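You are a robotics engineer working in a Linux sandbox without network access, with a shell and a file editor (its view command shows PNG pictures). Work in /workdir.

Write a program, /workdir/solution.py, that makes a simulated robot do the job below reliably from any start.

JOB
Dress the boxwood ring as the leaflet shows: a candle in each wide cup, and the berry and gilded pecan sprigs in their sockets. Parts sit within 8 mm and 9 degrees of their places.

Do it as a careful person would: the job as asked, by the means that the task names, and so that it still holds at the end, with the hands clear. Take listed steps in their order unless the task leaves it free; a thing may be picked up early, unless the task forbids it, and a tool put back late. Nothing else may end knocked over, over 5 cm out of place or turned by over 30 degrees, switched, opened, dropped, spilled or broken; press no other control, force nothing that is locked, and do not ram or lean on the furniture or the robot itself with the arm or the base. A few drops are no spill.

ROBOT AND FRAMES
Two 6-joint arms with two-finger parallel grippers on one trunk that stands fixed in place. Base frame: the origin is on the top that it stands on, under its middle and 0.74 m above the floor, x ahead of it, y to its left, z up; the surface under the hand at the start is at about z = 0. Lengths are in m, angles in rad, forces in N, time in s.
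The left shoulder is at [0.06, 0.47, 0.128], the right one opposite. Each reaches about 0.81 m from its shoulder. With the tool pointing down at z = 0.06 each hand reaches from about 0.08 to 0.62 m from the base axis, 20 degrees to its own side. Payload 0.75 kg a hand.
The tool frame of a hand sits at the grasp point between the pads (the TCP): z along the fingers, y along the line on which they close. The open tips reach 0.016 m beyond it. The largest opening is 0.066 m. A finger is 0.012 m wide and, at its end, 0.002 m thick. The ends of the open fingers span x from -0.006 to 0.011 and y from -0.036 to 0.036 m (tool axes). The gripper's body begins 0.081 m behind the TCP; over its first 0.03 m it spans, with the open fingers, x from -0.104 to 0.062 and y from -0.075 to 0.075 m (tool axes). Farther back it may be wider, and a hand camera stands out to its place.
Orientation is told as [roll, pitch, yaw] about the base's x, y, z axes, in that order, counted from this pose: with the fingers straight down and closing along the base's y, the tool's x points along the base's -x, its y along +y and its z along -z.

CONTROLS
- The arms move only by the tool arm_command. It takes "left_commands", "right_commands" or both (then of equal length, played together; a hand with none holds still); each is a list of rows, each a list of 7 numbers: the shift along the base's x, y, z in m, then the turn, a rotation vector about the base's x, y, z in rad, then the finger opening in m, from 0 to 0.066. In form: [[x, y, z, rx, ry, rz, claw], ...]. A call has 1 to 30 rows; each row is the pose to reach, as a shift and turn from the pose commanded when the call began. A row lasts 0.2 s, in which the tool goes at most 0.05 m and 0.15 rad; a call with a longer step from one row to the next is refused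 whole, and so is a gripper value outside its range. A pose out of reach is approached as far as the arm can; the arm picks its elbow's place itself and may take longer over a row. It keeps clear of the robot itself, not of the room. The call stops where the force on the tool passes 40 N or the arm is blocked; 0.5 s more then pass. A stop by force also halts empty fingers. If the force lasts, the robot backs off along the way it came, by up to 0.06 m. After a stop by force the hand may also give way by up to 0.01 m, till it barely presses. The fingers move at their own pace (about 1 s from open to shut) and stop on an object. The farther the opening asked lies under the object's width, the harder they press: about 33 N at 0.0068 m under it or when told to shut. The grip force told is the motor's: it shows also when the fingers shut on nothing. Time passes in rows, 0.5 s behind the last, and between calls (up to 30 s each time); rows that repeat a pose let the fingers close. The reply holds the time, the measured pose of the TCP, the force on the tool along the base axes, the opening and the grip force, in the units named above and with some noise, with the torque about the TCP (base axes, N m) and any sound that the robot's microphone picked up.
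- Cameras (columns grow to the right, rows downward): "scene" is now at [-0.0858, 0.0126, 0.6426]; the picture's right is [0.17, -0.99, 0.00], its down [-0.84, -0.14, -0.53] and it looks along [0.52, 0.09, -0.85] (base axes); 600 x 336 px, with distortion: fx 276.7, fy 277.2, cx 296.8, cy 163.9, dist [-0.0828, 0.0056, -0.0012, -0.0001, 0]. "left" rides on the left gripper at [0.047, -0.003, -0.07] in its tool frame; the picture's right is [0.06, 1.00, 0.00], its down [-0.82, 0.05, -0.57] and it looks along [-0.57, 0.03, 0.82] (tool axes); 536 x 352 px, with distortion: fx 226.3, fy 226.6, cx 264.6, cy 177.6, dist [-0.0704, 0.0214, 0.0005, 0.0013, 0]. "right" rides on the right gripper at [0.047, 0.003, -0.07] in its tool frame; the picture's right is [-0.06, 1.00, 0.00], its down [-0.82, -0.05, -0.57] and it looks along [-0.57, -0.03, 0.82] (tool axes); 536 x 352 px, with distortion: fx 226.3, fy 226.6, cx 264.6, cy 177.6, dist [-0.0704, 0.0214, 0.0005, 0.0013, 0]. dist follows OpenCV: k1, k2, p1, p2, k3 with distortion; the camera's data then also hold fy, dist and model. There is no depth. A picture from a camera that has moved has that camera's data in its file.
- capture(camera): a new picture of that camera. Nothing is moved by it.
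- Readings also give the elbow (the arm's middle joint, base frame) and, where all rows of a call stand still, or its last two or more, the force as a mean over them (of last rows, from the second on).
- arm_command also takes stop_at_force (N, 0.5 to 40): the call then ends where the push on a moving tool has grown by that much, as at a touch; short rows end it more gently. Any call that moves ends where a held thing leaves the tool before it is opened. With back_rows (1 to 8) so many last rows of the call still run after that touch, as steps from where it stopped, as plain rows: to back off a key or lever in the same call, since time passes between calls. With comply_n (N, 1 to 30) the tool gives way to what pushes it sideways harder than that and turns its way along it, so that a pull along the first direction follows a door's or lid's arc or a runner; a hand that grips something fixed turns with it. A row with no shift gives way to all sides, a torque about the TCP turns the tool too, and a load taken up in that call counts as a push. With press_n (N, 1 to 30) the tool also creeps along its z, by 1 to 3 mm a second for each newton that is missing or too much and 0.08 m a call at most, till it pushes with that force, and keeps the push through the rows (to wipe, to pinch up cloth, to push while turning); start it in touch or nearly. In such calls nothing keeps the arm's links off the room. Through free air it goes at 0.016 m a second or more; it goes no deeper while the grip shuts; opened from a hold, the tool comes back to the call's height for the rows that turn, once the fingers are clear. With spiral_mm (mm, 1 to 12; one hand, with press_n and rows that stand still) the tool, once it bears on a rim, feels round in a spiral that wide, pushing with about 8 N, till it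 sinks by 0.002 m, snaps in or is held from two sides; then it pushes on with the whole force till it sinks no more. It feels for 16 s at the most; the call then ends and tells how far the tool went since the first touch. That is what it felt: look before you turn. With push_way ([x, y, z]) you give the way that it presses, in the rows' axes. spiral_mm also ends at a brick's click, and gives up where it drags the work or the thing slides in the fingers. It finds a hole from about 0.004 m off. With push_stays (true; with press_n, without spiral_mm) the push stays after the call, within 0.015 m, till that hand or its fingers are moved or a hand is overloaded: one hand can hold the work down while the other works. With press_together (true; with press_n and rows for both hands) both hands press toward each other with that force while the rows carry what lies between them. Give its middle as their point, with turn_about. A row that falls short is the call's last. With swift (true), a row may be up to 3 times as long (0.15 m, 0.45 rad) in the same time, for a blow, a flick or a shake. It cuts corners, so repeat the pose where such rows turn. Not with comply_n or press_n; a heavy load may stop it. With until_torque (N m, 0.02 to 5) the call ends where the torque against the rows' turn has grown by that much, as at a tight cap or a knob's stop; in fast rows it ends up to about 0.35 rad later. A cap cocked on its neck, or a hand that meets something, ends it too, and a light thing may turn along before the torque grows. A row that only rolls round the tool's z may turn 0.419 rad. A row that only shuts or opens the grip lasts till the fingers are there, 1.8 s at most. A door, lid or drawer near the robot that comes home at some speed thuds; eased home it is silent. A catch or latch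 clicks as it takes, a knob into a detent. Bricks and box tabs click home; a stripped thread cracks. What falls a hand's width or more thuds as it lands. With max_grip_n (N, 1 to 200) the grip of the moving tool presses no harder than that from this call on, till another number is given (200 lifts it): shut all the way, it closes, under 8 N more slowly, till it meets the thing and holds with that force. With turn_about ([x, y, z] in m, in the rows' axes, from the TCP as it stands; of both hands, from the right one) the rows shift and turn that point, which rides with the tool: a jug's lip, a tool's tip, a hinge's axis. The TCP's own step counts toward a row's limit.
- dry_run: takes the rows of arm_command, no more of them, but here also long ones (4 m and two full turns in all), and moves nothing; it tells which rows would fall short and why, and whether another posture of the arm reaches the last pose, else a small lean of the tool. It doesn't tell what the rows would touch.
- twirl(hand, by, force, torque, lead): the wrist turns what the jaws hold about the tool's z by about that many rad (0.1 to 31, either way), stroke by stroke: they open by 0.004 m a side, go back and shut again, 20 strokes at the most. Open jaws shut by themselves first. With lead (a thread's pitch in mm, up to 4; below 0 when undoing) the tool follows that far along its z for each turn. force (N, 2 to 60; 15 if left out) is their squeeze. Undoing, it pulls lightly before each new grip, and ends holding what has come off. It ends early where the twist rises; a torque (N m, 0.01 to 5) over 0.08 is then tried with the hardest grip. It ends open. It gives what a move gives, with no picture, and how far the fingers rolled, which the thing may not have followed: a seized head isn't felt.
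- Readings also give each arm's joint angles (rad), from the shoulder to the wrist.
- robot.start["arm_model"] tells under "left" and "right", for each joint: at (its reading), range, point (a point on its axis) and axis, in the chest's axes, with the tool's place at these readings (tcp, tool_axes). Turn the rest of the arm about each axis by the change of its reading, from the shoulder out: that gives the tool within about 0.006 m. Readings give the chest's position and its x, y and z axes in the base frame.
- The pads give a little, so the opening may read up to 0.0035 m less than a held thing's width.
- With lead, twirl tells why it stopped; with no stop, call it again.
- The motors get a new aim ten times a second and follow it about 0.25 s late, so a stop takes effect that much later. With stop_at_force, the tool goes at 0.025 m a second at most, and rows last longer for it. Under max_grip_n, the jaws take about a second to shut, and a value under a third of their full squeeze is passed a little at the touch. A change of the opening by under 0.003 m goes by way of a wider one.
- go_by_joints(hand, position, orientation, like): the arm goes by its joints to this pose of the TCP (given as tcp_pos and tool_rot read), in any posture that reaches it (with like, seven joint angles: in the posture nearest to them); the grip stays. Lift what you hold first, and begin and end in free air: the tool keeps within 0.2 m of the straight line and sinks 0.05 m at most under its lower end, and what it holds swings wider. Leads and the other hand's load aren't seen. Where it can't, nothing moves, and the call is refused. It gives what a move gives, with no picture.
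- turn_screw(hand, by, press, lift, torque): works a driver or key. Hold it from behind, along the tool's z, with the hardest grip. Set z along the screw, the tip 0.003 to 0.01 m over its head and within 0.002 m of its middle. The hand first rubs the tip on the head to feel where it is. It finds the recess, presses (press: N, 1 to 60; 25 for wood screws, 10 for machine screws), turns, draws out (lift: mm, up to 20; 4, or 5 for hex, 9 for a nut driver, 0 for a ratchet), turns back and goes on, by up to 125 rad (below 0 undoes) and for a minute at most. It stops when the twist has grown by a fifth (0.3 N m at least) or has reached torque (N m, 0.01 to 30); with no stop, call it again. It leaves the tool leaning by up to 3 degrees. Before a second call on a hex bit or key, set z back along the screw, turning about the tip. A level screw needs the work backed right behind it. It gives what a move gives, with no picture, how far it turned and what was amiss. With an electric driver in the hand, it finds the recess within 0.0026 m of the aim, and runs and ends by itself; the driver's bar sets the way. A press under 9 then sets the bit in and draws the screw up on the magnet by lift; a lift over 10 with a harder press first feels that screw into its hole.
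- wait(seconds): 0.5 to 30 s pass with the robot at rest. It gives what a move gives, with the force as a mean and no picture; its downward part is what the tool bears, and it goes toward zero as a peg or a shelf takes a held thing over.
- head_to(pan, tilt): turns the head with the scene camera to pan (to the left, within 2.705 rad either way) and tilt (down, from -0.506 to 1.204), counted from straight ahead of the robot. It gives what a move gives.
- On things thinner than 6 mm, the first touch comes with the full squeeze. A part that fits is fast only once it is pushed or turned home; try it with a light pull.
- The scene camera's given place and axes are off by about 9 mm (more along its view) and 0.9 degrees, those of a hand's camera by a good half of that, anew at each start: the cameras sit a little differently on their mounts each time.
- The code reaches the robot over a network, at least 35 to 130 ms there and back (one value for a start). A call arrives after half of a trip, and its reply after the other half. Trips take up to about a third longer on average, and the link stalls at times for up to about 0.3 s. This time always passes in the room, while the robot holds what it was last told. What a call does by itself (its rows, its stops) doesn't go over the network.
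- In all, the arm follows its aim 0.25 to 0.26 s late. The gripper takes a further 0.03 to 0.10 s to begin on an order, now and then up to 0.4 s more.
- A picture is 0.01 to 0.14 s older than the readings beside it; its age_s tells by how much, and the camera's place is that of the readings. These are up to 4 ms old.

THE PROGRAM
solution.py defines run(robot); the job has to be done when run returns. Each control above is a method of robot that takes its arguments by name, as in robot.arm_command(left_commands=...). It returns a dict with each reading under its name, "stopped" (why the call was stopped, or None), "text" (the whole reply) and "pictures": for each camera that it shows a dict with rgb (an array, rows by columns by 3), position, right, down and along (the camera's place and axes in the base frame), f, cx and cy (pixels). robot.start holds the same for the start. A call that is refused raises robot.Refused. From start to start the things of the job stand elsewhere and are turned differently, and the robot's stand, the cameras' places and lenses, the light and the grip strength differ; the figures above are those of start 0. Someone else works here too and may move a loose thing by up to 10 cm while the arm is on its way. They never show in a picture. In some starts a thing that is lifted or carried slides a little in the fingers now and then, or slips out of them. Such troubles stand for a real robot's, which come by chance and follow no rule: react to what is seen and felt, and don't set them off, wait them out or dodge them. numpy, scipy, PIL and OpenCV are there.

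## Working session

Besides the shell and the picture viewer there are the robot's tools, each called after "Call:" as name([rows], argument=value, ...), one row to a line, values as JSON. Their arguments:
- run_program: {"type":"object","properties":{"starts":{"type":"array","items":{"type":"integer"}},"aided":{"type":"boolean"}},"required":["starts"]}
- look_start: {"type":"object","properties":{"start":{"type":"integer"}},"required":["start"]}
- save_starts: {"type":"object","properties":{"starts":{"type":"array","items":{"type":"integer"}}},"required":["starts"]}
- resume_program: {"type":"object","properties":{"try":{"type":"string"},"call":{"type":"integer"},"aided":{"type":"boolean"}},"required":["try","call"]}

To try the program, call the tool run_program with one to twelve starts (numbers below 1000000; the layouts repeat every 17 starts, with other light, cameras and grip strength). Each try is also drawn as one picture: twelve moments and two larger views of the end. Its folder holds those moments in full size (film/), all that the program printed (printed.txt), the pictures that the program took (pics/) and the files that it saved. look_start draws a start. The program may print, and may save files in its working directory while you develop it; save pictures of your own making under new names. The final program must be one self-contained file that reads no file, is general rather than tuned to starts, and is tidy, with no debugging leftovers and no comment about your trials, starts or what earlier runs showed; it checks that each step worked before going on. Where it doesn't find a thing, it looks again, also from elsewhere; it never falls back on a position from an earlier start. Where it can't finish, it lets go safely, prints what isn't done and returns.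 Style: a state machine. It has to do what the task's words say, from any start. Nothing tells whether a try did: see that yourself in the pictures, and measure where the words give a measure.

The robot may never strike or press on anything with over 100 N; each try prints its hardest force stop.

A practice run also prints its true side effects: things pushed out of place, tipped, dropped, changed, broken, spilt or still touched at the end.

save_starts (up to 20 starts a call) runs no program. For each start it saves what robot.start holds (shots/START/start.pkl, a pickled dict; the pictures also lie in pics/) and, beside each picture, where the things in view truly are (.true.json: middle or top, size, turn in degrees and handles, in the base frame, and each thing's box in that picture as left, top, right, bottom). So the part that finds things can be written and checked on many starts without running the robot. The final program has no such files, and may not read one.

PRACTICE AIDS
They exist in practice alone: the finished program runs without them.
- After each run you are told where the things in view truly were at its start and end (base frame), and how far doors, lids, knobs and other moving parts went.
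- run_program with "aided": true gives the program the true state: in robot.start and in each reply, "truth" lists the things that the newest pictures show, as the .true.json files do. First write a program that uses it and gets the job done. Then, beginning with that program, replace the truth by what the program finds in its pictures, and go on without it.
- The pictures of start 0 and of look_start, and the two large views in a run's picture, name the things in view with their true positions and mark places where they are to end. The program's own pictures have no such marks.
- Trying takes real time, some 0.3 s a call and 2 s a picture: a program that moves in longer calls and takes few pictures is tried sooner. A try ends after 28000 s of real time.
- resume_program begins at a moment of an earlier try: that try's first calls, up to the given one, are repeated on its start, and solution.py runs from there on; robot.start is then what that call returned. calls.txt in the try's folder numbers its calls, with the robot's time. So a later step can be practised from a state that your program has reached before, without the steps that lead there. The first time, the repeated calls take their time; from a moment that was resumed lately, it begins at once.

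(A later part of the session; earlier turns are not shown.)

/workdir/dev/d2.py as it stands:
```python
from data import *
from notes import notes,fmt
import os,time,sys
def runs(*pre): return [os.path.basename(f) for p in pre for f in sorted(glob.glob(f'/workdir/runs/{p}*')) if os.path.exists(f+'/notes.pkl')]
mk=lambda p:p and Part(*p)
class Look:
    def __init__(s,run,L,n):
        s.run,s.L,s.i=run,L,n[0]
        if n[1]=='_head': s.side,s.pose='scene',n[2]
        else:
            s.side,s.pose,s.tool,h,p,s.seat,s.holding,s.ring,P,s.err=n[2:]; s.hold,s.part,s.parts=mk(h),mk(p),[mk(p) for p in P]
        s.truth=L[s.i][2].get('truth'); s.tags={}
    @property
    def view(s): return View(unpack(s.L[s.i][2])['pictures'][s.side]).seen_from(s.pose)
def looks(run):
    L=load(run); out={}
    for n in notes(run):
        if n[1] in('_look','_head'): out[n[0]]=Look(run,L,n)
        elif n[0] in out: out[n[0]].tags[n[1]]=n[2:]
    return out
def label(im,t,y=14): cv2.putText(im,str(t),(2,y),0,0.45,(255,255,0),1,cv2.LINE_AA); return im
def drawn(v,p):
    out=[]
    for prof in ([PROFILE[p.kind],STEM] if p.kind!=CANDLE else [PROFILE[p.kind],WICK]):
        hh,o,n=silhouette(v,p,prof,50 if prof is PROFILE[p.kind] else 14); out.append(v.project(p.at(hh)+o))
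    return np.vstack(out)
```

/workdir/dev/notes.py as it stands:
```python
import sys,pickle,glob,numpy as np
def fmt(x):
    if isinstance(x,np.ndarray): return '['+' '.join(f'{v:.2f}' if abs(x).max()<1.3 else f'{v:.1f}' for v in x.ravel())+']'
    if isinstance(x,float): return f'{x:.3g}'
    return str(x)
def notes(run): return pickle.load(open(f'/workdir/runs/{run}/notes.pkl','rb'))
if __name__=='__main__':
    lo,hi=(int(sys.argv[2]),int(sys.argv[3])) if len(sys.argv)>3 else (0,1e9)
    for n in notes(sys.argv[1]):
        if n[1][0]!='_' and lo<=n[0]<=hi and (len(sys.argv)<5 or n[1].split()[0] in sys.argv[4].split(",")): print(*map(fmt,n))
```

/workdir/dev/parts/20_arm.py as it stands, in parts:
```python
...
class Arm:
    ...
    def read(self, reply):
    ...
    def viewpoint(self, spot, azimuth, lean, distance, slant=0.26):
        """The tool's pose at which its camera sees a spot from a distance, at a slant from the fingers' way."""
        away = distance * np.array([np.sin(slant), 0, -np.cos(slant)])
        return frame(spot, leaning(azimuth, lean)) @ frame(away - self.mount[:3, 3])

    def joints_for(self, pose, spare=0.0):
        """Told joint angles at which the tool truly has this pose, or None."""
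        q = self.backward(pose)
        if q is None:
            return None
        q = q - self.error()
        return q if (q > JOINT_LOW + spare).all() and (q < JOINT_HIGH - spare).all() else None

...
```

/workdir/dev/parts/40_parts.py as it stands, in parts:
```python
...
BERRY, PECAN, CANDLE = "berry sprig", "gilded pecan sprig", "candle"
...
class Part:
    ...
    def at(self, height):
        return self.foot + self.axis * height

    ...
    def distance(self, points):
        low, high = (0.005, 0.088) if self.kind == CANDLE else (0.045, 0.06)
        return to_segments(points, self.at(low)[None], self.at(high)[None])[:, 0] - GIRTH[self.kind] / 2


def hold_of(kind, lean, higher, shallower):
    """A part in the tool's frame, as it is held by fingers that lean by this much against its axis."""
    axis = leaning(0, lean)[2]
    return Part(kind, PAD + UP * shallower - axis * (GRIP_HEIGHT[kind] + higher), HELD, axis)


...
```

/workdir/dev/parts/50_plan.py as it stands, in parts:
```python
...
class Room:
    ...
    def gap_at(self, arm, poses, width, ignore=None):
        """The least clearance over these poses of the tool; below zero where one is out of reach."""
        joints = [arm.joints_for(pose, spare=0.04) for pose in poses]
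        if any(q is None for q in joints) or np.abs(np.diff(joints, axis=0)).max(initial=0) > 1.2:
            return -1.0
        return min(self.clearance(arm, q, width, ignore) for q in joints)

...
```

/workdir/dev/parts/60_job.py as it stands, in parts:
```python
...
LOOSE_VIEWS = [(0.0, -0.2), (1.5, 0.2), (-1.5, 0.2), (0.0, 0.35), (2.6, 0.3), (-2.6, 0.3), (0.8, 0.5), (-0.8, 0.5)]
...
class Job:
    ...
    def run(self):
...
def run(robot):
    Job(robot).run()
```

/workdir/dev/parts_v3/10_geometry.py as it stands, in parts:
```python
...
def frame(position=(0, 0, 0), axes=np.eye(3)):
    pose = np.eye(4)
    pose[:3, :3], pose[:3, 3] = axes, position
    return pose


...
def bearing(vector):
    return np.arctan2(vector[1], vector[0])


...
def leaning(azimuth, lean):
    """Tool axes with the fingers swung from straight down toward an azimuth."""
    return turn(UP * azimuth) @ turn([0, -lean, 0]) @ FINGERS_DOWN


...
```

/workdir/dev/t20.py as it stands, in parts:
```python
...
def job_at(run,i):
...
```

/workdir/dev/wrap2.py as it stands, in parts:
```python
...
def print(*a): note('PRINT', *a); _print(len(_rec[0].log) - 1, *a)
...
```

```bash
cd /workdir/dev; cat parts/60_job.py
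```

```text
# ---------------------------------------------------------------- the job

HEAD_POSES = [(0.0, 1.05), (0.45, 1.05), (-0.45, 1.05), (0.0, 0.8), (0.0, 1.2)]
RING_VIEWS = [(1.1, 0.3, 0.3), (0.0, 0.1, 0.25), (0.5, 0.35, 0.22), (1.0, 0.55, 0.24), (1.6, 0.1, 0.24),
              (2.2, 0.3, 0.25)]
LOOSE_VIEWS = [(0.0, -0.2), (1.5, 0.2), (-1.5, 0.2), (0.0, 0.35), (2.6, 0.3), (-2.6, 0.3), (0.8, 0.5), (-0.8, 0.5)]
SHOWING_SPOT = np.array([0.31, 0.0, 0.23])
PICK_ROOM, RELEASE_ROOM = 0.014, 0.01
TILTS = [(0, 0), (-0.08, 0), (0.08, 0), (0, 0.08), (0, -0.08)]
SIDESTEPS = [(0, 0), (0, 0), (-0.003, 0), (0.003, 0), (0, 0), (0, 0.003), (0, -0.003), (-0.006, 0), (0.006, 0)]
REGRIP_COST = 0.018
MOST_SETBACKS = 14


class Job:
    """The state machine: each state is a method that gives the next state, or None at the end."""

    def __init__(self, robot):
        self.robot, self.belief = robot, Belief()
        self.arms = [Arm(robot, side, self.belief) for side in ("right", "left")]
        self.head, self.room = Head(robot, self.belief), Room(self.belief, self.arms)
        self.seated, self.vain_spots = set(), []
        self.arm, self.part, self.seat, self.hold = self.arms[0], None, None, None
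        self.pick_azimuth = self.place_azimuth = 0.0
        self.calibrated = self.trying = self.holding = self.laid_out = False
        self.gauged = self.slid = self.sighted = False
        self.setbacks = self.vain_looks = self.misses = 0

    def run(self):
        state = self.prepare
        while state:
            try:
                state = state()
            except (Setback, self.robot.Refused) as trouble:
                print(f"{state.__name__}: {trouble}")
                self.setbacks += 1
                state = self.recover if self.setbacks < MOST_SETBACKS else self.give_up
        for kind in ORDER:
            if self.empty_seats(kind):
                print(f"Not done: {len(self.empty_seats(kind))} of 3 seats lack their {kind}.")

    # ---- states

    def prepare(self):
        """Clears the head's view and measures each hand's camera against its fingers."""
        self.look_from_head()
        for arm in self.arms:
            self.park(arm)
            any(measure_fingers(arm, arm.look()) for _ in range(2))
        return self.survey

    def survey(self):
        """Finds the ring and the parts that are still to be set."""
        view, ring = self.sight_ring()
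        if not self.calibrated:
            self.belief.assume("ring", ring, [0.012, 0.012, 0.07])
        elif length((ring - self.belief["ring"]) * [1, 1, SEAT_CIRCLE]) > 0.014:
            self.belief.assume("ring", ring, [0.005, 0.005, 0.05])
        self.take_stock(view)
        if not self.calibrated:
            return self.calibrate
        return self.gauge if self.holding else self.choose

    def calibrate(self):
        """Measures the ring and the errors of the arms' joints, by looking at the seats from several sides."""
        before = self.belief["ring"]
        for arm in self.arms[::-1]:
            arm.forget_errors()
            good = 0
            for azimuth, lean, distance in RING_VIEWS:
                if self.visit(arm, arm.viewpoint([*self.belief["ring"][:2], 0.04], azimuth * arm.sign, lean, distance)):
                    good += track_ring(arm)
            if good < 2:
                raise Setback(f"the {arm.side} hand's camera does not find the seats")
            self.park(arm)
        view, ring = self.sight_ring()
        if length(ring[:2] - before[:2]) > 0.008:
            raise Setback("the ring moved while it was measured")
        self.head.align(view, [*ring[:2], FOLIAGE_HEIGHT], [*self.belief["ring"][:2], FOLIAGE_HEIGHT])
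        self.calibrated = True
        return self.survey

    def choose(self):
        """Chooses the next seat in the leaflet's order, and a part and an arm for it."""
        kind = self.next_kind()
        if kind is None:
            return None
        parts = [part for part in self.room.parts
                 if part.kind == kind and part.place != SEATED and not self.was_vain(part.at(0.055))]
        if not parts:
            self.vain_looks += 1
            if self.vain_looks % 3 == 0:
                self.vain_spots.clear()
            raise Setback(f"no {kind} that can be taken is in view")
        self.part, second_try, self.trying = parts[-1], self.trying, True
        self.arm = min(self.arms, key=lambda arm: length(self.part.foot - arm.shoulder))
        if self.part.place == LOOSE or second_try:
            return self.locate
        seat = max(self.empty_seats(kind), key=lambda seat: length(self.place_in(seat).foot - self.arm.shoulder))
        self.plan_pick(parts, [self.arm], [seat], GRIPS[kind])
        return self.inspect

    def inspect(self):
        """Looks at the part from close by, and settles how to take it."""
        self.travel(self.arm, behind(self.pick_pose(), STAND_OFF))
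        self.sight_part(0.008)
        self.plan_pick([self.part], [self.arm], [self.seat], GRIPS[self.part.kind])
        return self.approach

    def locate(self):
        """Looks at a loose or doubtful part from several sides, and settles how to take it."""
        arm, part, spot = self.arm, self.part, self.part.at(0.055)
        self.vain_spots.append(spot)
        poses = [arm.viewpoint(spot, bearing(spot - arm.shoulder) + side, lean, 0.24) for side, lean in LOOSE_VIEWS]
        views = list(itertools.islice((arm.look() for pose in poses if self.visit(arm, pose)), 3))
        if len(views) < 2:
            raise Setback(f"the {part.kind} is out of reach")
        self.room.parts.remove(part)
        near = [blob for blob in loose_blobs(views[0], part.kind) if self.room.is_unexplained(views[0].eye, blob)]
        part = find_pose(views, part.kind, min(near, key=lambda blob: length(blob - spot), default=spot))
        if part is None or any(length(part.grip_point - other.grip_point) < 0.025 for other in self.room.parts):
            raise Setback("there is no part where one seemed to be")
        self.room.parts.append(part)
        grips = LOOSE_GRIPS if part.place == LOOSE else GRIPS
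        self.plan_pick([part], [arm, self.room.other(arm)], self.empty_seats(part.kind), grips[part.kind])
        self.vain_spots.pop()
        if self.arm is not arm:
            self.park(arm)
        return self.approach

    def approach(self):
        """Goes in along the fingers, measuring the part anew at each stop."""
        self.room.vain_grips.append(self.pick_pose())
        self.travel(self.arm, behind(self.pick_pose(), STAND_OFF))
        for spread, distance, tolerance in ((0.004, STAND_OFF / 2, 0.003), (0.003, 0, 0.002), (0.002, 0, 0.001)):
            self.sight_part(spread)
            self.arm.settle(behind(self.pick_pose(), distance), tolerance=tolerance)
            if length(self.arm.miss(behind(self.pick_pose(), distance))) > 0.004 + 2 * tolerance:
                raise Setback(f"the fingers do not get round the {self.part.kind}")
        return self.grasp

    def grasp(self):
        arm, part = self.arm, self.part
        hold = part.carried(inverse(arm.tool()))
        arm.grip(0)
        if not -0.005 < arm.width - GIRTH[part.kind] < 0.003:
            raise Setback(f"the fingers did not shut on the {part.kind}")
        self.hold = hold.carried(frame([0, -hold.grip_point[1], 0]))
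        self.holding, self.misses, self.vain_looks = True, 0, 0
        self.trying = self.laid_out = self.gauged = self.slid = False
        self.room.vain_grips.pop()
        self.room.parts.remove(part)
        if part.place == STOCK:
            self.room.empty_holes.append(part.foot)
        arm.glide(above(arm.tool(), LIFT), 0.008)
        if not can_be_set(self.hold):
            return self.lay_down
        return self.carry_over if self.sight_hold(arm.look(), 0.02) and part.place != LOOSE else self.gauge

    def gauge(self):
        """Shows the part to the other hand's camera, where it is in doubt how it is held."""
        arm, viewer, kind, pivot = self.arm, self.room.other(self.arm), self.hold.kind, self.hold.grip_point
        poses, views = [frame(SHOWING_SPOT, leaning(azimuth * arm.sign, 0.5)) for azimuth in (1.0, 0.45, -0.1)], []
        self.travel(arm, poses[0])
        self.travel(viewer, viewer.viewpoint(SHOWING_SPOT - 0.02 * UP, 1.8 * viewer.sign, 0.55, 0.31, 0.6))
        for pose in poses:
            self.travel(arm, pose)
            views.append(viewer.look().seen_from(inverse(arm.tool()) @ viewer.camera()))
        self.park(viewer)
        self.check_hold()
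        found, scores = Fitter(kind, *views).search(
            [self.hold.carried(frame(pivot, turn([0, swing, 0])) @ frame(-pivot)) for swing in np.linspace(-1, 1, 11)])
        note('gauge', found.foot * 1e3, found.axis, lean_of(found), scores)
        if scores.mean() > 0.35:
            own_view = arm.look().seen_from(arm.camera_in_tool())
            self.hold = Fitter(kind, own_view).fit(found, shifts(np.eye(3), 0.003))[0]
            note('gauge', self.hold.foot * 1e3)
        self.gauged, self.slid = True, False
        return self.carry_over

    def lay_down(self):
        """Lays the part on the table, to take it anew."""
        pose = self.room.resting_pose(self.arm, self.hold)
        note('lay', pose[:3, 3], pose[:3, 2])
        self.travel(self.arm, behind(pose, STAND_OFF))
        self.arm.glide(pose, 0.006)
        self.arm.grip(GIRTH[self.part.kind] + PICK_ROOM)
        self.holding, self.laid_out = False, True
        raise Setback(f"the {self.part.kind} had to be laid down")

    def carry_over(self):
        """Carries the part to where the hand's camera sees its seat, and from there over the seat."""
        for self.seat in sorted(self.empty_seats(self.hold.kind), key=lambda seat: seat != self.seat):
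            merit, self.place_azimuth = self.plan_place(self.arm, self.hold, self.seat)
            if merit > -1:
                break
        else:
            return self.lay_down
        for pose in self.lookouts()[:3]:
            self.travel(self.arm, pose)
            view = self.arm.look()
            self.sight_hold(view)
            if self.sight_seat(view, 0.025):
                break
        else:
            self.misses += 1
            if self.misses == 1:
                raise Setback("the seat is not in view")
        self.travel(self.arm, self.place_pose(HOVER))
        return self.line_up

    def line_up(self):
        """Brings the part's lower end just over the mouth of its seat, seeing both in the same picture."""
        arm = self.arm
        arm.settle(self.place_pose(SEAT_DEPTH + 0.014), self.hold.foot, 0.003)
        view = arm.look()
        seen = self.sight_hold(view)
        self.sight_seat(view, 0.012)
        arm.settle(self.place_pose(SEAT_DEPTH + 0.005), self.hold.foot)
        self.sighted = (self.sight_hold(arm.look()) or seen) and not self.slid
        if not (self.sighted or self.gauged):
            self.back_off()
            return self.gauge
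        arm.settle(self.place_pose(SEAT_DEPTH + 0.005), self.hold.foot, 0.0015)
        return self.insert

    def insert(self):
        """Lowers the part into its seat; where it wedges, it is eased and lowered again at a slight tilt."""
        if self.lower(0.011):
            for tilt in TILTS:
                if self.lower(0.005, tilt) and self.lower(-0.001, tilt):
                    return self.release
                self.lower(0.012)
        self.misses += 1
        self.arm.glide(above(self.arm.tool(), 0.02))
        if self.misses % 4 == 0:
            raise Setback(f"the {self.part.kind} does not go into its seat")
        return self.line_up

    def release(self):
        self.arm.grip(GIRTH[self.part.kind] + RELEASE_ROOM)
        self.holding = False
        self.room.parts.append(self.place_in(self.seat))
        self.back_off()
        return self.verify

    def verify(self):
        """Checks that the part stands. A sprig that may lean on the outside of its socket is set once more."""
        placed = self.room.parts[-1]
        found, scores = Fitter(placed.kind, self.arm.look()).fit(placed, swings(LEVEL, 0.05, 0) + shifts([UP], 0.002))
        note('ver', self.seat, (found.grip_point - placed.grip_point) * 1e3, scores)
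        if scores[0] < 0.4 or length(found.grip_point - placed.grip_point) > 0.013:
            raise Setback(f"the {placed.kind} does not stand in its seat")
        if placed.kind != CANDLE and (self.misses > 1 or not self.sighted) and self.setbacks < MOST_SETBACKS:
            self.setbacks += 1
            note('PRINT', 'retake')
            self.plan_pick([placed], [self.arm], [self.seat], GRIPS[placed.kind])
            return self.inspect
        self.seated.add(self.seat)
        self.setbacks, self.vain_spots = 0, []
        self.park(self.arm)
        return self.survey

    def recover(self):
        """Takes the hands out of the way, with what they still hold."""
        self.holding = self.holding and self.has_part()
        if not self.holding and self.arm.claw == 0:
            self.arm.grip(GIRTH[self.part.kind] + PICK_ROOM)
        self.back_off()
        for arm in (self.room.other(self.arm), self.arm):
            self.park(arm)
        return self.survey

    def give_up(self):
        """Lays a held part down, and clears the hands."""
        steps = [self.back_off, self.lay_down] if self.holding and self.has_part() else []
        for step in steps + [self.recover]:
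            try:
                step()
            except (Setback, self.robot.Refused) as trouble:
                print(f"{step.__name__}: {trouble}")

    # ---- seeing

    def look_from_head(self):
        pan, tilt = HEAD_POSES[self.vain_looks % len(HEAD_POSES)]
        self.robot.head_to(pan=pan, tilt=tilt)
        view = self.head.look()
        leaflet = find_leaflet(view)
        if leaflet is not None:
            self.room.leaflet = leaflet
        return view

    def sight_ring(self):
        view = self.look_from_head()
        ring = find_ring(view, self.seated, self.belief["ring"][2] if self.calibrated else 0.0)
        if ring is None:
            self.vain_looks += 1
            raise Setback("the ring is not in view")
        return view, ring

    def take_stock(self, view):
        """Renews the list of parts; one that is missing from its block is taken to be hidden there."""
        parts, lacking = [self.place_in(seat) for seat in self.seated], {}
        for kind in ORDER:
            count = len(self.empty_seats(kind)) - (self.holding and self.part.kind == kind)
            found = find_standing(view, kind) if count else []
            found += [part for part in self.room.parts if part.kind == kind and part.place == STOCK
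                      and all(length(part.foot - other.foot) > 0.04 for other in found)]
            parts += found[:count]
            lacking[kind] = count > len(found)
            note('stock', kind[0], len(found), count)
        self.room.parts, kind = parts, self.next_kind()
        if self.calibrated and lacking.get(kind):
            spots = [spot for spot in loose_blobs(view, kind)
                     if self.room.is_unexplained(view.eye, spot) and not self.was_vain(spot)]
            self.room.parts += find_loose(view, kind, spots)[:1]

    def was_vain(self, spot):
        return any(length(spot - vain) < 0.03 for vain in self.vain_spots)

    def sight_part(self, spread):
        """Measures where the chosen part is; its neighbours in a block move with it."""
        part, moves = self.part, shifts(LEVEL, spread) + shifts([UP], 0.001)
        if part.place == STOCK:
            guess = part.posed([*part.foot[:2], BLOCK_FLOOR], UP)
        else:
            guess, moves = part, moves + swings([np.cross(part.axis, UP)], 10 * spread, GRIP_HEIGHT[part.kind])
        found, scores = Fitter(part.kind, self.arm.look()).fit(guess, moves)
        note('part', (found.foot - part.foot) * 1e3, scores, found.foot * 1e3)
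        if scores.mean() < (STOCK_SCORE[part.kind] if part.place == STOCK else 0.35):
            self.room.parts.remove(part)
            raise Setback(f"the {part.kind} is not where it was")
        for other in self.room.parts:
            if other is not part and other.place == part.place == STOCK and length(other.foot - part.foot) < 0.17:
                other.foot = other.foot + found.foot - part.foot
        part.adopt(found)

    def sight_hold(self, view, tilt=0.05):
        """Measures how the part lies in the fingers; tells whether its lower end was seen and has not slid far."""
        self.check_hold()
        tool = self.arm.tool()
        part, fitter = self.hold.carried(tool), Fitter(self.hold.kind, view)
        if part.kind != CANDLE and part.distance(np.linspace(view.eye, part.foot, 40)).min() < -0.002:
            return False
        before = fitter.match(part)
        found, scores = fitter.fit(part, slides(part, view.eye, tilt))
        note('hold', (found.foot - part.foot) * 1e3, np.degrees(found.axis[:2]), before, scores)
        if scores[0] > 0.35 and scores.mean() > max(before.mean() + 0.08, 0.5):
            self.hold = found.carried(inverse(tool))
            self.slid |= length(found.foot - part.foot) > 0.006 or length(found.axis - part.axis) > 0.1
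        return scores[0] > 0.4 and not self.slid

    def sight_seat(self, view, reach):
        """Measures where the seat is; tells whether it was seen."""
        mouth, share = find_mouth(view, self.belief["ring"], self.seat, reach)
        note('mouth', (mouth - self.mouth()) * 1e3, share)
        if share > 0.3:
            self.belief.loosen("ring", np.array([1, 1, 10]) * length(mouth - self.mouth()) / 3)
            measure_ring(self.arm, view, {self.seat: mouth}, 1)
        return share > 0.3

    def has_part(self):
        return self.arm.width > 0.6 * GIRTH[self.part.kind]

    def check_hold(self):
        if not self.has_part():
            raise Setback(f"the {self.part.kind} has slipped out")

    # ---- planning

    def empty_seats(self, kind):
        return [seat for seat in range(9) if KIND_AT[seat] == kind and seat not in self.seated]

    def next_kind(self):
        return next((kind for kind in ORDER if self.empty_seats(kind)), None)

    def place_in(self, seat):
        return Part(KIND_AT[seat], seats_of(self.belief["ring"])[seat] - UP * SEAT_DEPTH, SEATED)

    def mouth(self):
        return seats_of(self.belief["ring"])[self.seat]

    def pick_pose(self):
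        return tool_for(self.hold, self.part, self.pick_azimuth)

    def place_pose(self, height, tilt=(0, 0)):
        """The tool's pose with the held part this high over the floor of its seat; after misses, a little aside."""
        part, axes = self.place_in(self.seat), turn(UP * self.place_azimuth)
        foot = part.at(height) + axes @ [*SIDESTEPS[self.misses % len(SIDESTEPS)], 0]
        return tool_for(self.hold, part.posed(foot, axes @ unit(np.array([*tilt, 1]))), self.place_azimuth)

    def lookouts(self):
        """Free poses near the seat from which the hand's camera sees it past the held part, the nearest first."""
        arm, poses = self.arm, []
        hover = self.place_pose(HOVER, (max(lean_of(self.hold) - 0.8, 0), 0))
        for shift in sorted(itertools.product((0, -0.03, -0.06, -0.1), (0, 0.035, -0.035), (0, 0.04)), key=length):
            pose = frame(turn(UP * self.place_azimuth) @ shift) @ hover
            q, view = arm.joints_for(pose, spare=0.02), arm.lens.seen_from(pose @ arm.camera_in_tool())
            sight = np.linspace(view.eye, self.mouth(), 30)
            if (q is not None and view.shows(view.project(self.mouth()), 30)
                    and all(part.distance(sight).min() > 0.003 for part in [*self.room.parts, self.hold.carried(pose)])
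                    and self.room.clearance(arm, q, arm.width, hold=self.hold) > 0.006):
                poses.append(pose)
        note('lookouts', len(poses))
        return poses + [self.place_pose(HOVER)]

    def plan_place(self, arm, hold, seat):
        if not can_be_set(hold):
            return -1.0, 0.0
        return self.room.best_azimuth(arm, hold, self.place_in(seat), GIRTH[hold.kind] + RELEASE_ROOM)

    def plan_pick(self, parts, arms, seats, grips):
        """Finds the part, arm, seat and grip that leave the most room, both at the part and at the seat."""
        kind, plans = parts[0].kind, []
        for arm in arms:
            arm.grip(GIRTH[kind] + PICK_ROOM)
        for (lean, higher, shallower), arm in itertools.product(grips, arms):
            hold = hold_of(kind, lean, higher, shallower)
            picks = [(*self.room.best_azimuth(arm, hold, part, GIRTH[kind] + PICK_ROOM), part) for part in parts]
            at_part, azimuth, part = max(picks, key=lambda pick: pick[0])
            for seat in seats if at_part > -1 else []:
                merit = min(at_part, self.plan_place(arm, hold, seat)[0]) - 0.02 * abs(lean - 0.52)
                if part.place == LOOSE and not self.laid_out:
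                    merit = max(merit, at_part - REGRIP_COST)
                if merit > -1:
                    plans.append((merit - 0.7 * higher - 1.2 * shallower, part, arm, seat, hold, azimuth))
            if any(plan[0] > 0.04 for plan in plans):
                break
        if not plans:
            raise Setback(f"there is no free way to take a {kind}")
        best = max(plans, key=lambda plan: plan[0])
        self.part, self.arm, self.seat, self.hold, self.pick_azimuth = best[1:]
        note('plan', self.arm.side, self.seat, best[0] * 1e3, lean_of(self.hold), length(self.hold.foot - PAD) * 1e3, np.degrees([self.pick_azimuth]))

    # ---- moving

    def travel(self, arm, pose):
        goal = arm.joints_for(pose)
        if goal is None:
            raise Setback(f"a pose is beyond the {arm.side} arm's reach")
        arm.follow(self.room.route(arm, goal, self.hold if self.holding and arm is self.arm else None))
        if length(arm.miss(pose)) > 0.02:
            raise Setback(f"the {arm.side} arm did not arrive")

    def visit(self, arm, pose):
        """Goes to a pose if there is ample room; tells whether it did."""
        free = self.room.gap_at(arm, [pose], arm.claw) > 0.015
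        if free:
            self.travel(arm, pose)
        return free

    def lower(self, height, tilt=(0, 0)):
        """Moves the held part along its seat; tells whether it got down to this height."""
        pose = self.place_pose(height, tilt)
        self.arm.glide(pose, 0.004)
        self.check_hold()
        note('ins', height, self.arm.miss(pose, self.hold.foot) * 1e3, self.arm.force, tilt)
        return self.arm.miss(pose, self.hold.foot)[2] < 0.0037

    def back_off(self):
        """Leaves the things on the table: upward with a part, else backward along the fingers."""
        tool = self.arm.tool()
        if tool[2, 3] < 0.15:
            poses = [above(tool, distance / 2) if self.holding else behind(tool, distance)
                     for distance in STAND_OFF * np.array([1, 0.75, 0.5, 0.25])]
            self.arm.glide(next((pose for pose in poses if self.arm.joints_for(pose) is not None), tool))

    def park(self, arm):
        self.travel(arm, frame([0.37, -0.44 * arm.sign, 0.25], leaning(0, 0.2)))
        arm.reset_aim()


def run(robot):
    Job(robot).run()
```

```bash
cd /workdir/dev; cat faults.py; python notes.py 026_start9 150 345 FAULT,gauge,lay,loose,locate,plan,hold,mouth,ins,ver,PRINT | cut -c1-170
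```

```text
# ---- development faults: wrong holds, drops and wrong beliefs
_rng = [None]; _plan = []; _drop = [None]; _now = [None]
_inspect, _grasp, _carry, _play = Job.inspect, Job.grasp, Job.carry_over, Arm.play_rows
def inspect(s):
    if _rng[0] is None:
        _rng[0] = np.random.default_rng(int(s.robot.start['pictures']['scene']['rgb'].sum()))
        _plan.extend(_rng[0].permutation(['turn', 'turn', 'drop', 'early', 'block', 'none', 'none', 'none', 'none']))
    r = _rng[0]
    _now[0] = _plan.pop() if _plan and s.part.place == STOCK else 'none'
    if _now[0] == 'block':
        d = heading(r.uniform(0, 6.28)) * r.uniform(0.02, 0.06); note('FAULT block', d); f = s.part.foot
        for p in s.room.parts:
            if p.place == STOCK and length(p.foot - f) < 0.2: p.foot = p.foot + d
    return _inspect(s)
def grasp(s):
    r = _rng[0]; k = s.part.kind; f = _now[0]; _now[0] = None
    if f == 'turn':
        for _ in range(20):
            d = r.choice([-1, -1, 1]) * r.uniform(0.15, 0.45); h = r.uniform(-0.002, 0.005)
            pose = tool_for(hold_of(k, lean_of(s.hold) + d, h, 0), s.part, s.pick_azimuth)
            if s.room.gap_at(s.arm, [pose, above(pose, LIFT)], s.arm.claw, s.part) > 0.004 and length((s.part.foot - s.arm.shoulder)[:2]) > 0.17:
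                s.arm.settle(pose); t = s.part.carried(inverse(s.arm.tool())); note('FAULT turn', k[0], t.foot * 1e3, lean_of(t))
                s.part.adopt(s.hold.carried(s.arm.tool())); break
    if f in ('drop', 'early', 'ring'): _drop[0] = f
    return _grasp(s)
def carry_over(s):
    r = _rng[0]; f = _drop[0]; _drop[0] = None
    if f == 'drop': _drop[0] = r.uniform(0.2, 1)
    if f == 'early': _drop[0] = r.uniform(0.0, 0.2)
    if f == 'ring':
        d = heading(r.uniform(0, 6.28)) * r.uniform(0.015, 0.08) + UP * r.uniform(-0.3, 0.3); note('FAULT ring', d)
        s.belief.mean[s.belief.slots['ring']] += d
        s.room.parts = [p for p in s.room.parts if p.place != SEATED] + [s.place_in(i) for i in s.seated]
    return _carry(s)
def play_rows(s, aims, **o):
    if isinstance(_drop[0], float):
        n = max(1, int(len(aims) * _drop[0])); _drop[0] = None
        _play(s, aims[:n]); s.grip(s.width + 0.012); s.grip(0); note('FAULT drop', s.tool()[:3, 3])
        return _play(s, aims[n:])
    return _play(s, aims, **o)
Job.inspect, Job.grasp, Job.carry_over, Arm.play_rows = inspect, grasp, carry_over, play_rows
158 FAULT turn g [13.4 0.1 63.8] 0.192
161 hold [2.3 4.0 -2.6] [16.4 6.2] [-0.19 0.73] [-0.06 0.86]
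171 gauge [11.8 -1.9 66.7] [-0.20 0.00 -0.98] 0.199 [0.59 0.61]
172 gauge [12.9 -1.0 65.8]
174 hold [0.8 -0.9 1.9] [-1.01 -0.24] [0.21 0.89] [0.24 1.00]
174 mouth [0.90 -1.20 0.00] 0.89402366
177 hold [2.6 5.2 1.9] [-2.9 -5.1] [0.20 0.90] [0.41 0.93]
177 mouth [0.6 -1.5 0.0] 0.8173248
179 hold [-0.38 0.01 -0.37] [0.23 0.34] [0.33 0.94] [0.35 0.95]
180 ins 0.011 [-0.9 0.3 9.0] [4.1 11.4 5.8] (0, 0)
183 hold [-0.49 0.19 -0.45] [0.41 -0.11] [0.31 0.92] [0.32 0.95]
183 mouth [0.60 -0.80 0.00] 0.674963
187 hold [-0.43 -0.02 -0.21] [0.53 0.21] [0.31 0.94] [0.33 0.95]
188 ins 0.011 [0.4 1.5 8.9] [4.8 11.9 5.8] (0, 0)
191 hold [-0.91 -0.01 -0.26] [0.77 0.12] [0.30 0.93] [0.34 0.95]
191 mouth [0.60 -0.80 0.00] 0.6494799
198 hold [0.29 0.20 -0.15] [-0.09 -0.03] [0.41 0.96] [0.42 0.97]
200 ins 0.011 [1.0 1.9 9.1] [4.7 10.9 4.4] (0, 0)
203 hold [0.36 0.09 0.06] [-0.28 -0.88] [0.39 0.95] [0.40 0.94]
203 mouth [0.60 -0.80 0.00] 0.8954821
210 hold [-0.22 0.22 -0.41] [0.20 -0.23] [0.35 0.93] [0.36 0.95]
214 ins 0.011 [1.9 2.5 7.0] [5.3 13.9 3.3] (0, 0)
215 PRINT insert: the gilded pecan sprig does not go into its seat
232 gauge [13.4 -0.4 63.0] [-0.23 0.02 -0.97] 0.231 [0.56 0.59]
233 gauge [13.0 -1.2 65.6]
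235 hold [1.4 5.2 2.0] [0.3 -6.8] [0.06 0.90] [0.37 0.94]
235 mouth [0.90 -0.50 0.00] 0.883321
235 PRINT carry_over: a pose is beyond the right arm's reach
252 gauge [14.2 -0.6 64.2] [-0.23 0.04 -0.97] 0.228 [0.59 0.60]
253 gauge [13.4 -1.8 65.0]
255 hold [2.0 5.1 1.8] [-0.5 -5.5] [0.19 0.89] [0.38 0.90]
255 mouth [0.20 -0.50 0.00] 0.87138194
258 hold [-0.08 0.18 -0.09] [0.2 -1.3] [0.37 0.88] [0.37 0.93]
258 mouth [0.60 -0.80 0.00] 0.6739342
265 hold [-0.48 0.10 -0.24] [0.41 -0.63] [0.35 0.88] [0.36 0.95]
266 ins 0.011 [1.8 2.9 8.2] [5.3 14.0 4.0] (0, 0)
269 hold [-0.20 0.15 -0.14] [0.27 -1.11] [0.35 0.87] [0.35 0.94]
269 mouth [0.60 -0.80 0.00] 0.79289794
276 hold [0.54 0.26 -0.24] [-0.58 -0.17] [0.36 0.86] [0.40 0.94]
279 ins 0.011 [-0.8 -2.8 -3.2] [4.0 9.2 4.0] (0, 0)
280 ins 0.005 [-1.0 -2.9 2.0] [4.2 10.2 1.3] (0, 0)
281 ins -0.001 [-2.2 -3.1 1.4] [0.4 -0.3 7.6] (0, 0)
284 ver 2 [3.2 -4.7 -1.1] [0.19 0.19]
284 PRINT verify: the gilded pecan sprig does not stand in its seat
292 plan left 8 48.6 0.52 57 [34.7]
294 PRINT inspect: the gilded pecan sprig is not where it was
303 PRINT locate: the gilded pecan sprig is out of reach
315 locate [354.2 -214.9 8.0] [0.16 -0.19 0.97] [0.25 0.97] [0.99 0.99]
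316 plan right 5 53 0.52 57 [70.7]
326 hold [0.28 0.26 -1.06] [-0.43 0.16] [0.56 0.81] [0.65 0.89]
329 FAULT drop [0.18 -0.13 0.19]
331 PRINT carry_over: the gilded pecan sprig has slipped out
339 plan right 2 50.8 0.52 57 [29.5]
341 plan right 2 50.8 0.52 57 [28.8]
```

```bash
cd /workdir/dev; python notes.py 026_start12 165 560 FAULT,gauge,lay,locate,hold,ver,PRINT | cut -c1-150 | head -70; python - <<'E'
import glob
src=''.join(open(f).read() for f in sorted(glob.glob('/workdir/dev/parts/*.py')))
exec(src)
for kind in (BERRY,PECAN):
  for lean in (0.1,0.2,0.3,0.35,0.42,0.52):
    h=hold_of(kind,lean,0,0); eye=np.array([0.047,0,-0.07])
    print(kind,lean, round(h.distance(np.linspace(eye,h.foot,40)).min()*1e3,1), round(h.distance(np.linspace(eye,h.at(0.01),40)).min()*1e3,1))
E
```

```text
166 hold [0.85 -0.43 -0.28] [-0.39 0.70] [0.43 1.02] [0.59 1.06]
169 FAULT drop [0.38 -0.13 0.20]
171 PRINT carry_over: the gilded pecan sprig has slipped out
185 locate [279.6 169.6 15.0] [0.18 -0.98 -0.01] [0.63 0.82] [0.25 0.25]
208 lay [0.06 0.20 0.03] [-0.22 -0.03 -0.97]
211 PRINT lay_down: the gilded pecan sprig had to be laid down
222 PRINT inspect: the gilded pecan sprig is not where it was
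232 PRINT locate: the gilded pecan sprig is out of reach
244 locate [395.2 -228.1 115.7] [-0.00 0.18 -0.98] [0.24 0.87] [1.00 1.00]
253 FAULT turn g [6.7 -0.7 64.4] 0.0755
256 hold [1.8 0.7 -1.4] [11.0 21.4] [-0.01 0.43] [0.10 0.78]
266 gauge [11.4 -3.0 68.4] [-0.16 0.13 -0.98] 0.162 [0.65 0.62]
267 gauge [8.5 -4.5 71.3]
269 hold [-0.3 -2.4 1.9] [2.5 -1.1] [-0.04 0.61] [0.14 0.81]
272 hold [-1.6 -8.4 0.5] [4.6 7.3] [-0.08 0.60] [0.24 0.79]
275 hold [-0.3 -5.9 -0.7] [2.6 3.5] [0.00 0.58] [0.32 0.72]
281 ver 5 [1.7 2.0 1.8] [1.01 1.01]
281 PRINT retake
296 hold [-2.5 -2.8 -0.5] [1.9 0.7] [0.09 0.82] [0.67 0.86]
298 hold [-0.08 -0.16 -0.17] [0.2 1.9] [0.59 0.89] [0.60 0.97]
300 hold [0.02 -0.02 -0.09] [-0.0 1.9] [0.63 0.90] [0.63 0.97]
303 hold [0.14 0.17 -0.34] [-0.1 1.4] [0.69 0.89] [0.68 0.94]
305 hold [0.20 0.98 -0.68] [0.02 1.26] [0.50 0.89] [0.55 0.94]
311 ver 5 [2.6 -1.1 1.9] [0.94 0.94]
318 PRINT inspect: the gilded pecan sprig is not where it was
328 PRINT locate: the gilded pecan sprig is out of reach
340 locate [412.5 -280.4 5.6] [-0.34 -0.19 0.92] [0.22 0.87] [0.99 0.99]
349 FAULT turn g [15.7 -0.1 65.2] 0.21
352 hold [-3.6 -2.8 -0.2] [15.9 8.9] [-0.25 0.64] [0.06 0.74]
362 gauge [17.3 -1.2 71.1] [-0.23 0.03 -0.97] 0.23 [0.67 0.67]
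363 gauge [13.1 -0.9 70.5]
365 hold [-0.92 -0.75 1.13] [1.23 1.03] [0.27 0.87] [0.31 0.93]
368 hold [0.12 -0.06 -0.21] [0.91 1.07] [0.23 0.87] [0.23 0.93]
370 hold [4.0 -2.4 2.8] [-4.1 1.4] [0.10 0.88] [0.37 0.96]
377 hold [-0.29 -0.39 0.22] [-0.06 0.36] [0.38 0.89] [0.39 0.91]
384 hold [-0.7 -0.6 1.5] [-0.96 -0.10] [0.38 0.90] [0.39 0.94]
391 ver 2 [-2.4 -6.8 -4.1] [0.33 0.33]
391 PRINT verify: the gilded pecan sprig does not stand in its seat
399 PRINT inspect: the gilded pecan sprig is not where it was
412 locate [440.5 232.4 15.9] [-0.61 -0.78 0.11] [0.59 0.77] [0.30 0.30]
424 hold [-0.02 0.35 -0.05] [-36.5 -43.7] [0.56 0.91] [0.62 0.93]
434 gauge [54.5 0.4 35.7] [-0.91 -0.03 -0.42] 1.13 [0.46 0.57]
435 gauge [52.6 0.2 36.5]
437 hold [-0.17 -0.40 -0.06] [13.9 -11.7] [0.59 0.66] [0.68 0.79]
441 hold [-1.6 1.6 0.7] [-0.04 0.63] [0.50 0.82] [0.65 0.83]
448 hold [-1.6 1.6 1.1] [0.80 -0.17] [0.52 0.80] [0.54 0.85]
456 ver 2 [0.5 -2.5 -1.3] [0.84 0.84]
464 PRINT inspect: the gilded pecan sprig is not where it was
474 PRINT locate: the gilded pecan sprig is out of reach
480 PRINT choose: no gilded pecan sprig that can be taken is in view
486 PRINT choose: no gilded pecan sprig that can be taken is in view
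492 PRINT choose: no gilded pecan sprig that can be taken is in view
500 PRINT locate: the gilded pecan sprig is out of reach
506 PRINT choose: no gilded pecan sprig that can be taken is in view
512 PRINT choose: no gilded pecan sprig that can be taken is in view
518 PRINT choose: no gilded pecan sprig that can be taken is in view
526 PRINT locate: the gilded pecan sprig is out of reach
532 PRINT choose: no gilded pecan sprig that can be taken is in view
538 PRINT choose: no gilded pecan sprig that can be taken is in view
544 PRINT choose: no gilded pecan sprig that can be taken is in view
552 PRINT locate: the gilded pecan sprig is out of reach
556 PRINT Not done: 1 of 3 seats lack their gilded pecan sprig.
556 PRINT Not done: 3 of 3 seats lack their candle.
berry sprig 0.1 -4.2 -7.0
berry sprig 0.2 -1.6 -4.8
berry sprig 0.3 0.9 -2.8
berry sprig 0.35 2.1 -1.8
berry sprig 0.42 3.8 -0.4
berry sprig 0.52 6.1 1.5
gilded pecan sprig 0.1 -4.2 -7.0
gilded pecan sprig 0.2 -1.6 -4.8
gilded pecan sprig 0.3 0.9 -2.8
gilded pecan sprig 0.35 2.1 -1.8
gilded pecan sprig 0.42 3.8 -0.4
gilded pecan sprig 0.52 6.1 1.5
```

```bash
cd /workdir/dev; cat t20.py; cat > t37.py <<'E'
from t20 import *
import sys
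job=job_at('026_start12',228)
S=sys.modules[type(job).__module__] if type(job).__module__ in sys.modules else None
g=type(job).run.__globals__
import numpy as np
for spot in [(0.06,0.2),(0.1,0.2),(0.14,0.2),(0.1,0.15),(0.14,0.12),(0.18,0.25),(0.12,0.3),(0.1,0.0)]:
    spot=np.array([*spot,0.02])
    for arm in job.arms:
        poses=[arm.viewpoint(spot,g['bearing'](spot-arm.shoulder)+side,lean,0.24) for side,lean in g['LOOSE_VIEWS']]
        print(spot[:2],arm.side,[int(job.room.gap_at(arm,[p],arm.claw)*1e3) for p in poses])
E
python t37.py
```

```text
from d2 import *
import re
class Fake:
    Refused=Exception
    def __init__(s,L): s.start=unpack(L[0][2])
def job_at(run,i):
    L=load(run); j=Job(Fake(L)); K=looks(run); l=K[max(k for k in K if k<=i and K[k].side!='scene')]
    last=[x[2] for x in L[:i+1] if isinstance(x[2],dict) and 'left_tcp_pos' in x[2]][-1]
    for a in j.arms: a.read(last); a.aim=a.told; a.claw=a.width
    j.arm=[a for a in j.arms if a.side==l.side][0]
    j.belief.mean[j.belief.slots[l.side+' zeros']]=l.err
    j.belief.assume('ring',l.ring,[1e-3]*3); j.room.parts=l.parts
    j.room.leaflet=find_leaflet([k for k in K.values() if k.side=='scene'][1].view)
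    j.seat,j.hold,j.holding=l.seat,l.hold,l.holding
    j.part=min(l.parts,key=lambda p:length(p.foot-l.part.foot)) if not l.holding else l.part
    return j,L
if __name__=='__main__':
  for run,i,lo,hi in (('018_start1026',380,342,378),('018_start1030',454,430,452)):
    j,L=job_at(run,i); a=j.arm; print(run,j.part.foot,np.degrees(a.error()))
    out=bearing(j.part.foot-a.shoulder)
    for lean,h in GRIPS[CANDLE]+[(0.52,0.008),(0.64,0.008),(0.3,0),(0.42,0.008)]:
        hold=hold_of(CANDLE,lean,h); s=[]
        for c in AZIMUTHS:
            pose=tool_for(hold,j.part,out+c)
            g=j.room.gap_at(a,[behind(pose,STAND_OFF),behind(pose,STAND_OFF/2),behind(pose,0.02),pose,above(pose,LIFT)],0.035,j.part)
            if g>-0.004: s.append(f'{np.degrees(out+c):.0f}:{g*1e3:.0f}')
        print(lean,h,*s)
    for k in range(lo,hi+1):
        n,kw,r=L[k]
        if n=='dry_run':
            m=re.search(r"\(row (\d+):.*?short by ([\d.]+) m",r['text']); print(k,m and m.groups(),end='; ')
    print()Traceback (most recent call last):
  File "/workdir/dev/t37.py", line 5, in <module>
    g=type(job).run.__globals__
      ^^^^^^^^^^^^^
AttributeError: type object 'tuple' has no attribute 'run'
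```

```bash
cd /workdir/dev; cat > t37.py <<'E'
from t20 import *
job,L=job_at('026_start12',221)
for a in job.arms: a.q=a.joints_for(frame([0.37, -0.44 * a.sign, 0.25], leaning(0, 0.2)))
V=LOOSE_VIEWS+[(1.5,0.6),(-1.5,0.6),(2.2,0.6),(-2.2,0.6)]
for spot in [(0.06,0.2),(0.1,0.2),(0.14,0.2),(0.1,0.15),(0.14,0.12),(0.18,0.25),(0.12,0.3),(0.1,0.0)]:
    spot=np.array([*spot,0.02])
    for arm in job.arms:
        poses=[arm.viewpoint(spot,bearing(spot-arm.shoulder)+side,lean,0.24) for side,lean in V]
        print(spot[:2],arm.side,[int(job.room.gap_at(arm,[p],arm.claw)*1e3) for p in poses])
print([ (p.kind[0],p.place,p.foot.round(3)) for p in job.room.parts])
E
python t37.py; python notes.py 026_start12 211 232 | cut -c1-150
```

```text
[0.06 0.2 ] right [-1000, -1000, -1000, 12, -1000, -1000, 51, -60, -1000, -1000, -1000, -1000]
[0.06 0.2 ] left [53, 5, 9, -113, 17, 17, -45, -41, 50, 50, 0, 8]
[0.1 0.2] right [-1000, -1000, -1000, 34, -1000, -1000, 50, -40, -1000, -1000, -1000, -1000]
[0.1 0.2] left [53, 12, 9, -115, 17, 17, -53, -28, 50, 50, -14, 8]
[0.14 0.2 ] right [-1000, -1000, -1000, 61, -1000, -1000, 47, -11, -1000, -1000, -1000, -1000]
[0.14 0.2 ] left [53, 27, 15, -108, 16, 16, -53, -14, 47, 48, -2, 8]
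[0.1  0.15] right [-1000, -1000, -1000, 13, -1000, -1000, 62, -34, -1000, -1000, -1000, -1000]
[0.1  0.15] left [50, 35, 53, -70, 10, 11, -23, -13, 31, 48, -53, 7]
[0.14 0.12] right [-1000, -1000, -1000, 45, -1000, -1000, 44, -23, -1000, -1000, -1000, -1000]
[0.14 0.12] left [47, 34, 57, -39, 5, 5, 5, 9, -12, 46, -33, 8]
[0.18 0.25] right [-1000, -1000, -1000, -1000, -1000, -1000, -1000, -1000, -1000, -1000, -1000, -1000]
[0.18 0.25] left [29, -7, 0, -123, 18, 19, -74, 19, 46, 24, 7, 8]
[0.12 0.3 ] right [-1000, -1000, -1000, -1000, -1000, -1000, -1000, -1000, -1000, -1000, -1000, -1000]
[0.12 0.3 ] left [-30, -66, -45, -173, 20, 18, -66, 12, 15, 33, 8, 8]
[0.1 0. ] right [22, 45, -31, 48, -1000, -1000, 64, -23, 33, -30, -1000, -1000]
[0.1 0. ] left [22, -32, 46, 48, -1000, -1000, -23, 64, -30, 33, -1000, -1000]
[('b', 'in the ring', array([0.26 , 0.055, 0.026])), ('b', 'in the ring', array([ 0.124, -0.   ,  0.026])), ('b', 'in the ring', array([ 0.24 , -0.09 ,  0.026])), ('g', 'in its block', array([ 0.392, -0.298,  0.008])), ('g', 'in its block', array([ 0.395, -0.223,  0.008])), ('c', 'in its block', array([0.273, 0.293, 0.008])), ('c', 'in its block', array([0.239, 0.352, 0.008])), ('c', 'in its block', array([0.296, 0.225, 0.008])), ('g', 'loose', array([0.279, 0.169, 0.016]))]
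211 PRINT lay_down: the gilded pecan sprig had to be laid down
219 stock b 0 0
219 stock g 3 3
219 stock c 3 3
219 plan left 8 51.1 0.52 57 [-164.7]
222 part [34.9 14.7 -0.7] [0.41 0.41] [81.9 207.6 7.3]
222 PRINT inspect: the gilded pecan sprig is not where it was
230 stock b 0 0
230 stock g 3 3
230 stock c 3 3
232 PRINT locate: the gilded pecan sprig is out of reach
```

```bash
cd /workdir/dev; python notes.py 026_start16 410 565 FAULT,gauge,lay,locate,plan,hold,mouth,ins,ver,PRINT | cut -c1-130 | head -48; python notes.py 026_start16 565 1300 gauge,locate,ver,PRINT | cut -c1-130 | head -40
```

```text
412 hold [1.9 -0.8 0.6] [-0.55 -0.13] [0.35 0.34] [0.65 0.74]
415 FAULT drop [0.31 0.34 0.14]
417 PRINT carry_over: the candle has slipped out
431 locate [371.6 269.7 5.4] [-0.58 0.74 0.33] [0.67 0.67] [0.07 0.07]
450 plan left 0 29.5 0.76 73 [139.4]
461 hold [-0.59 -0.01 -0.76] [-31.8 43.0] [0.58 0.61] [0.66 0.70]
472 gauge [48.9 2.1 62.5] [-0.67 0.01 -0.74] 0.738 [0.46 0.50]
473 gauge [51.1 -0.3 60.6]
475 hold [-0.3 0.5 1.3] [-1.26 0.42] [0.49 0.51] [0.66 0.67]
475 mouth [-0.50 -0.50 0.00] 0.5440534
478 hold [1.5 -1.2 -2.2] [-0.46 0.55] [0.50 0.49] [0.57 0.56]
478 mouth [0.6 -12.0 0.0] 0.066456474
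480 hold [-0.14 0.25 0.31] [0.74 -0.51] [0.61 0.62] [0.64 0.64]
481 ins 0.011 [-0.1 -0.2 -1.4] [0.6 -0.8 2.4] (0, 0)
482 ins 0.005 [0.0 -1.5 2.1] [-1.3 0.5 6.0] (0, 0)
483 ins -0.001 [1.6 -3.5 8.0] [-1.6 3.1 7.8] (0, 0)
484 ins 0.012 [0.2 -1.5 0.3] [1.2 -3.0 -5.2] (0, 0)
485 ins 0.005 [0.4 -2.6 2.1] [2.5 -5.9 -0.1] (-0.08, 0)
486 ins -0.001 [1.4 -4.7 8.3] [0.9 0.9 9.7] (-0.08, 0)
487 ins 0.012 [0.1 -1.9 -0.2] [-1.8 2.8 -0.7] (0, 0)
488 ins 0.005 [-0.2 -1.8 1.7] [-2.5 4.2 0.6] (0.08, 0)
489 ins -0.001 [1.9 -3.9 7.4] [-2.1 3.5 8.4] (0.08, 0)
490 ins 0.012 [0.7 -2.2 -1.0] [6.4 -8.4 -2.0] (0, 0)
491 ins 0.005 [-0.2 -2.2 2.0] [3.4 -6.3 -0.3] (0, 0.08)
492 ins -0.001 [1.4 -3.6 7.9] [-1.1 1.0 7.4] (0, 0.08)
493 ins 0.012 [0.2 -1.5 -0.5] [-1.8 4.3 -1.2] (0, 0)
494 ins 0.005 [0.4 -1.8 2.1] [-1.9 4.8 2.2] (0, -0.08)
495 ins -0.001 [1.9 -3.6 8.2] [-1.2 1.1 9.1] (0, -0.08)
496 ins 0.012 [-0.2 -1.5 -1.6] [3.8 -7.2 -3.9] (0, 0)
499 hold [0.53 -0.38 -0.98] [0.63 -0.32] [0.54 0.54] [0.56 0.58]
499 mouth [1.3 -12.0 0.0] 0.07734908
501 hold [-0.15 0.33 0.39] [-0.03 0.12] [0.58 0.58] [0.60 0.62]
502 ins 0.011 [0.48 -1.04 -0.58] [1.5 -0.2 1.8] (0, 0)
503 ins 0.005 [0.8 -2.3 2.1] [0.1 -1.4 7.1] (0, 0)
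504 ins -0.001 [2.1 -4.1 7.7] [-1.2 0.4 10.2] (0, 0)
505 ins 0.012 [0.8 -2.2 -0.3] [0.9 -2.7 -6.2] (0, 0)
506 ins 0.005 [0.9 -3.0 2.9] [5.4 -6.8 -0.8] (-0.08, 0)
507 ins -0.001 [2.6 -4.1 8.2] [0.4 0.2 8.5] (-0.08, 0)
508 ins 0.012 [0.3 -2.1 -1.0] [-3.7 3.8 -1.6] (0, 0)
509 ins 0.005 [-0.0 -1.8 1.6] [-3.3 3.9 -0.2] (0.08, 0)
510 ins -0.001 [1.8 -3.3 7.4] [-2.8 3.8 7.7] (0.08, 0)
511 ins 0.012 [0.9 -2.2 0.4] [6.0 -8.4 -3.2] (0, 0)
512 ins 0.005 [0.5 -2.5 2.1] [3.7 -7.0 -0.5] (0, 0.08)
513 ins -0.001 [1.3 -4.0 7.5] [-1.7 1.5 8.9] (0, 0.08)
514 ins 0.012 [0.7 -2.1 -0.2] [-0.7 2.5 -1.5] (0, 0)
515 ins 0.005 [1.1 -2.1 1.9] [-1.1 4.3 1.1] (0, -0.08)
516 ins -0.001 [2.6 -4.4 7.9] [0.5 -0.4 8.7] (0, -0.08)
517 ins 0.012 [-0.1 -1.6 -0.5] [4.1 -8.8 -3.1] (0, 0)
578 gauge [51.4 1.8 59.7] [-0.69 0.01 -0.72] 0.767 [0.49 0.52]
579 gauge [52.0 -0.2 57.2]
642 PRINT insert: the candle does not go into its seat
659 gauge [51.1 1.1 56.7] [-0.71 0.00 -0.70] 0.795 [0.49 0.52]
660 gauge [53.2 -0.0 55.7]
721 PRINT insert: the candle does not go into its seat
738 gauge [52.2 1.4 53.4] [-0.75 -0.00 -0.66] 0.849 [0.46 0.47]
739 gauge [55.4 0.2 53.6]
796 ver 0 [-4.8 2.3 -2.1] [0.24 0.28]
796 PRINT verify: the candle does not stand in its seat
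808 locate [246.8 -7.4 6.1] [0.89 -0.10 0.45] [0.59 0.57] [0.21 0.21]
809 PRINT locate: there is no free way to take a candle
821 locate [260.7 299.0 6.6] [0.02 0.05 1.00] [0.54 0.56] [0.52 0.55]
844 ver 0 [2.6 -2.5 -3.7] [0.67 0.70]
854 locate [247.5 -7.3 7.3] [0.90 -0.10 0.42] [0.57 0.58] [0.14 0.14]
855 PRINT locate: there is no free way to take a candle
867 locate [224.8 245.1 7.0] [0.02 -0.00 1.00] [0.56 0.60] [0.49 0.51]
890 gauge [64.1 4.2 44.2] [-0.78 -0.04 -0.62] 0.898 [0.35 0.35]
891 gauge [60.7 2.6 38.5]
972 PRINT insert: the candle does not go into its seat
989 gauge [66.2 1.0 38.5] [-0.82 -0.00 -0.58] 0.953 [0.34 0.33]
1035 ver 3 [-6.8 -1.5 -2.3] [0.18 0.18]
1035 PRINT verify: the candle does not stand in its seat
1042 PRINT choose: no candle that can be taken is in view
1048 PRINT choose: no candle that can be taken is in view
1060 locate [152.3 132.4 3.4] [0.38 -0.44 0.81] [0.43 0.47] [0.19 0.18]
1097 PRINT grasp: the left arm stopped: stopped in row 4 (left hand): the held thing left the tool; the commanded pose is now the 
1105 PRINT choose: no candle that can be taken is in view
1111 PRINT choose: no candle that can be taken is in view
1117 PRINT choose: no candle that can be taken is in view
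1129 locate [151.0 131.1 4.8] [0.47 -0.36 0.81] [0.43 0.45] [0.21 0.19]
1159 PRINT grasp: the left arm stopped: stopped in row 4 (left hand): the held thing left the tool; the commanded pose is now the 
1173 locate [245.0 -7.4 6.0] [0.89 -0.09 0.44] [0.59 0.58] [0.14 0.15]
1173 PRINT locate: there is no free way to take a candle
1179 PRINT choose: no candle that can be taken is in view
1185 PRINT choose: no candle that can be taken is in view
1197 locate [151.1 129.5 3.5] [0.39 -0.43 0.81] [0.44 0.48] [0.17 0.16]
1227 PRINT grasp: the left arm stopped: stopped in row 3 (left hand): the held thing left the tool; the commanded pose is now the 
1233 PRINT Not done: 2 of 3 seats lack their candle.
```

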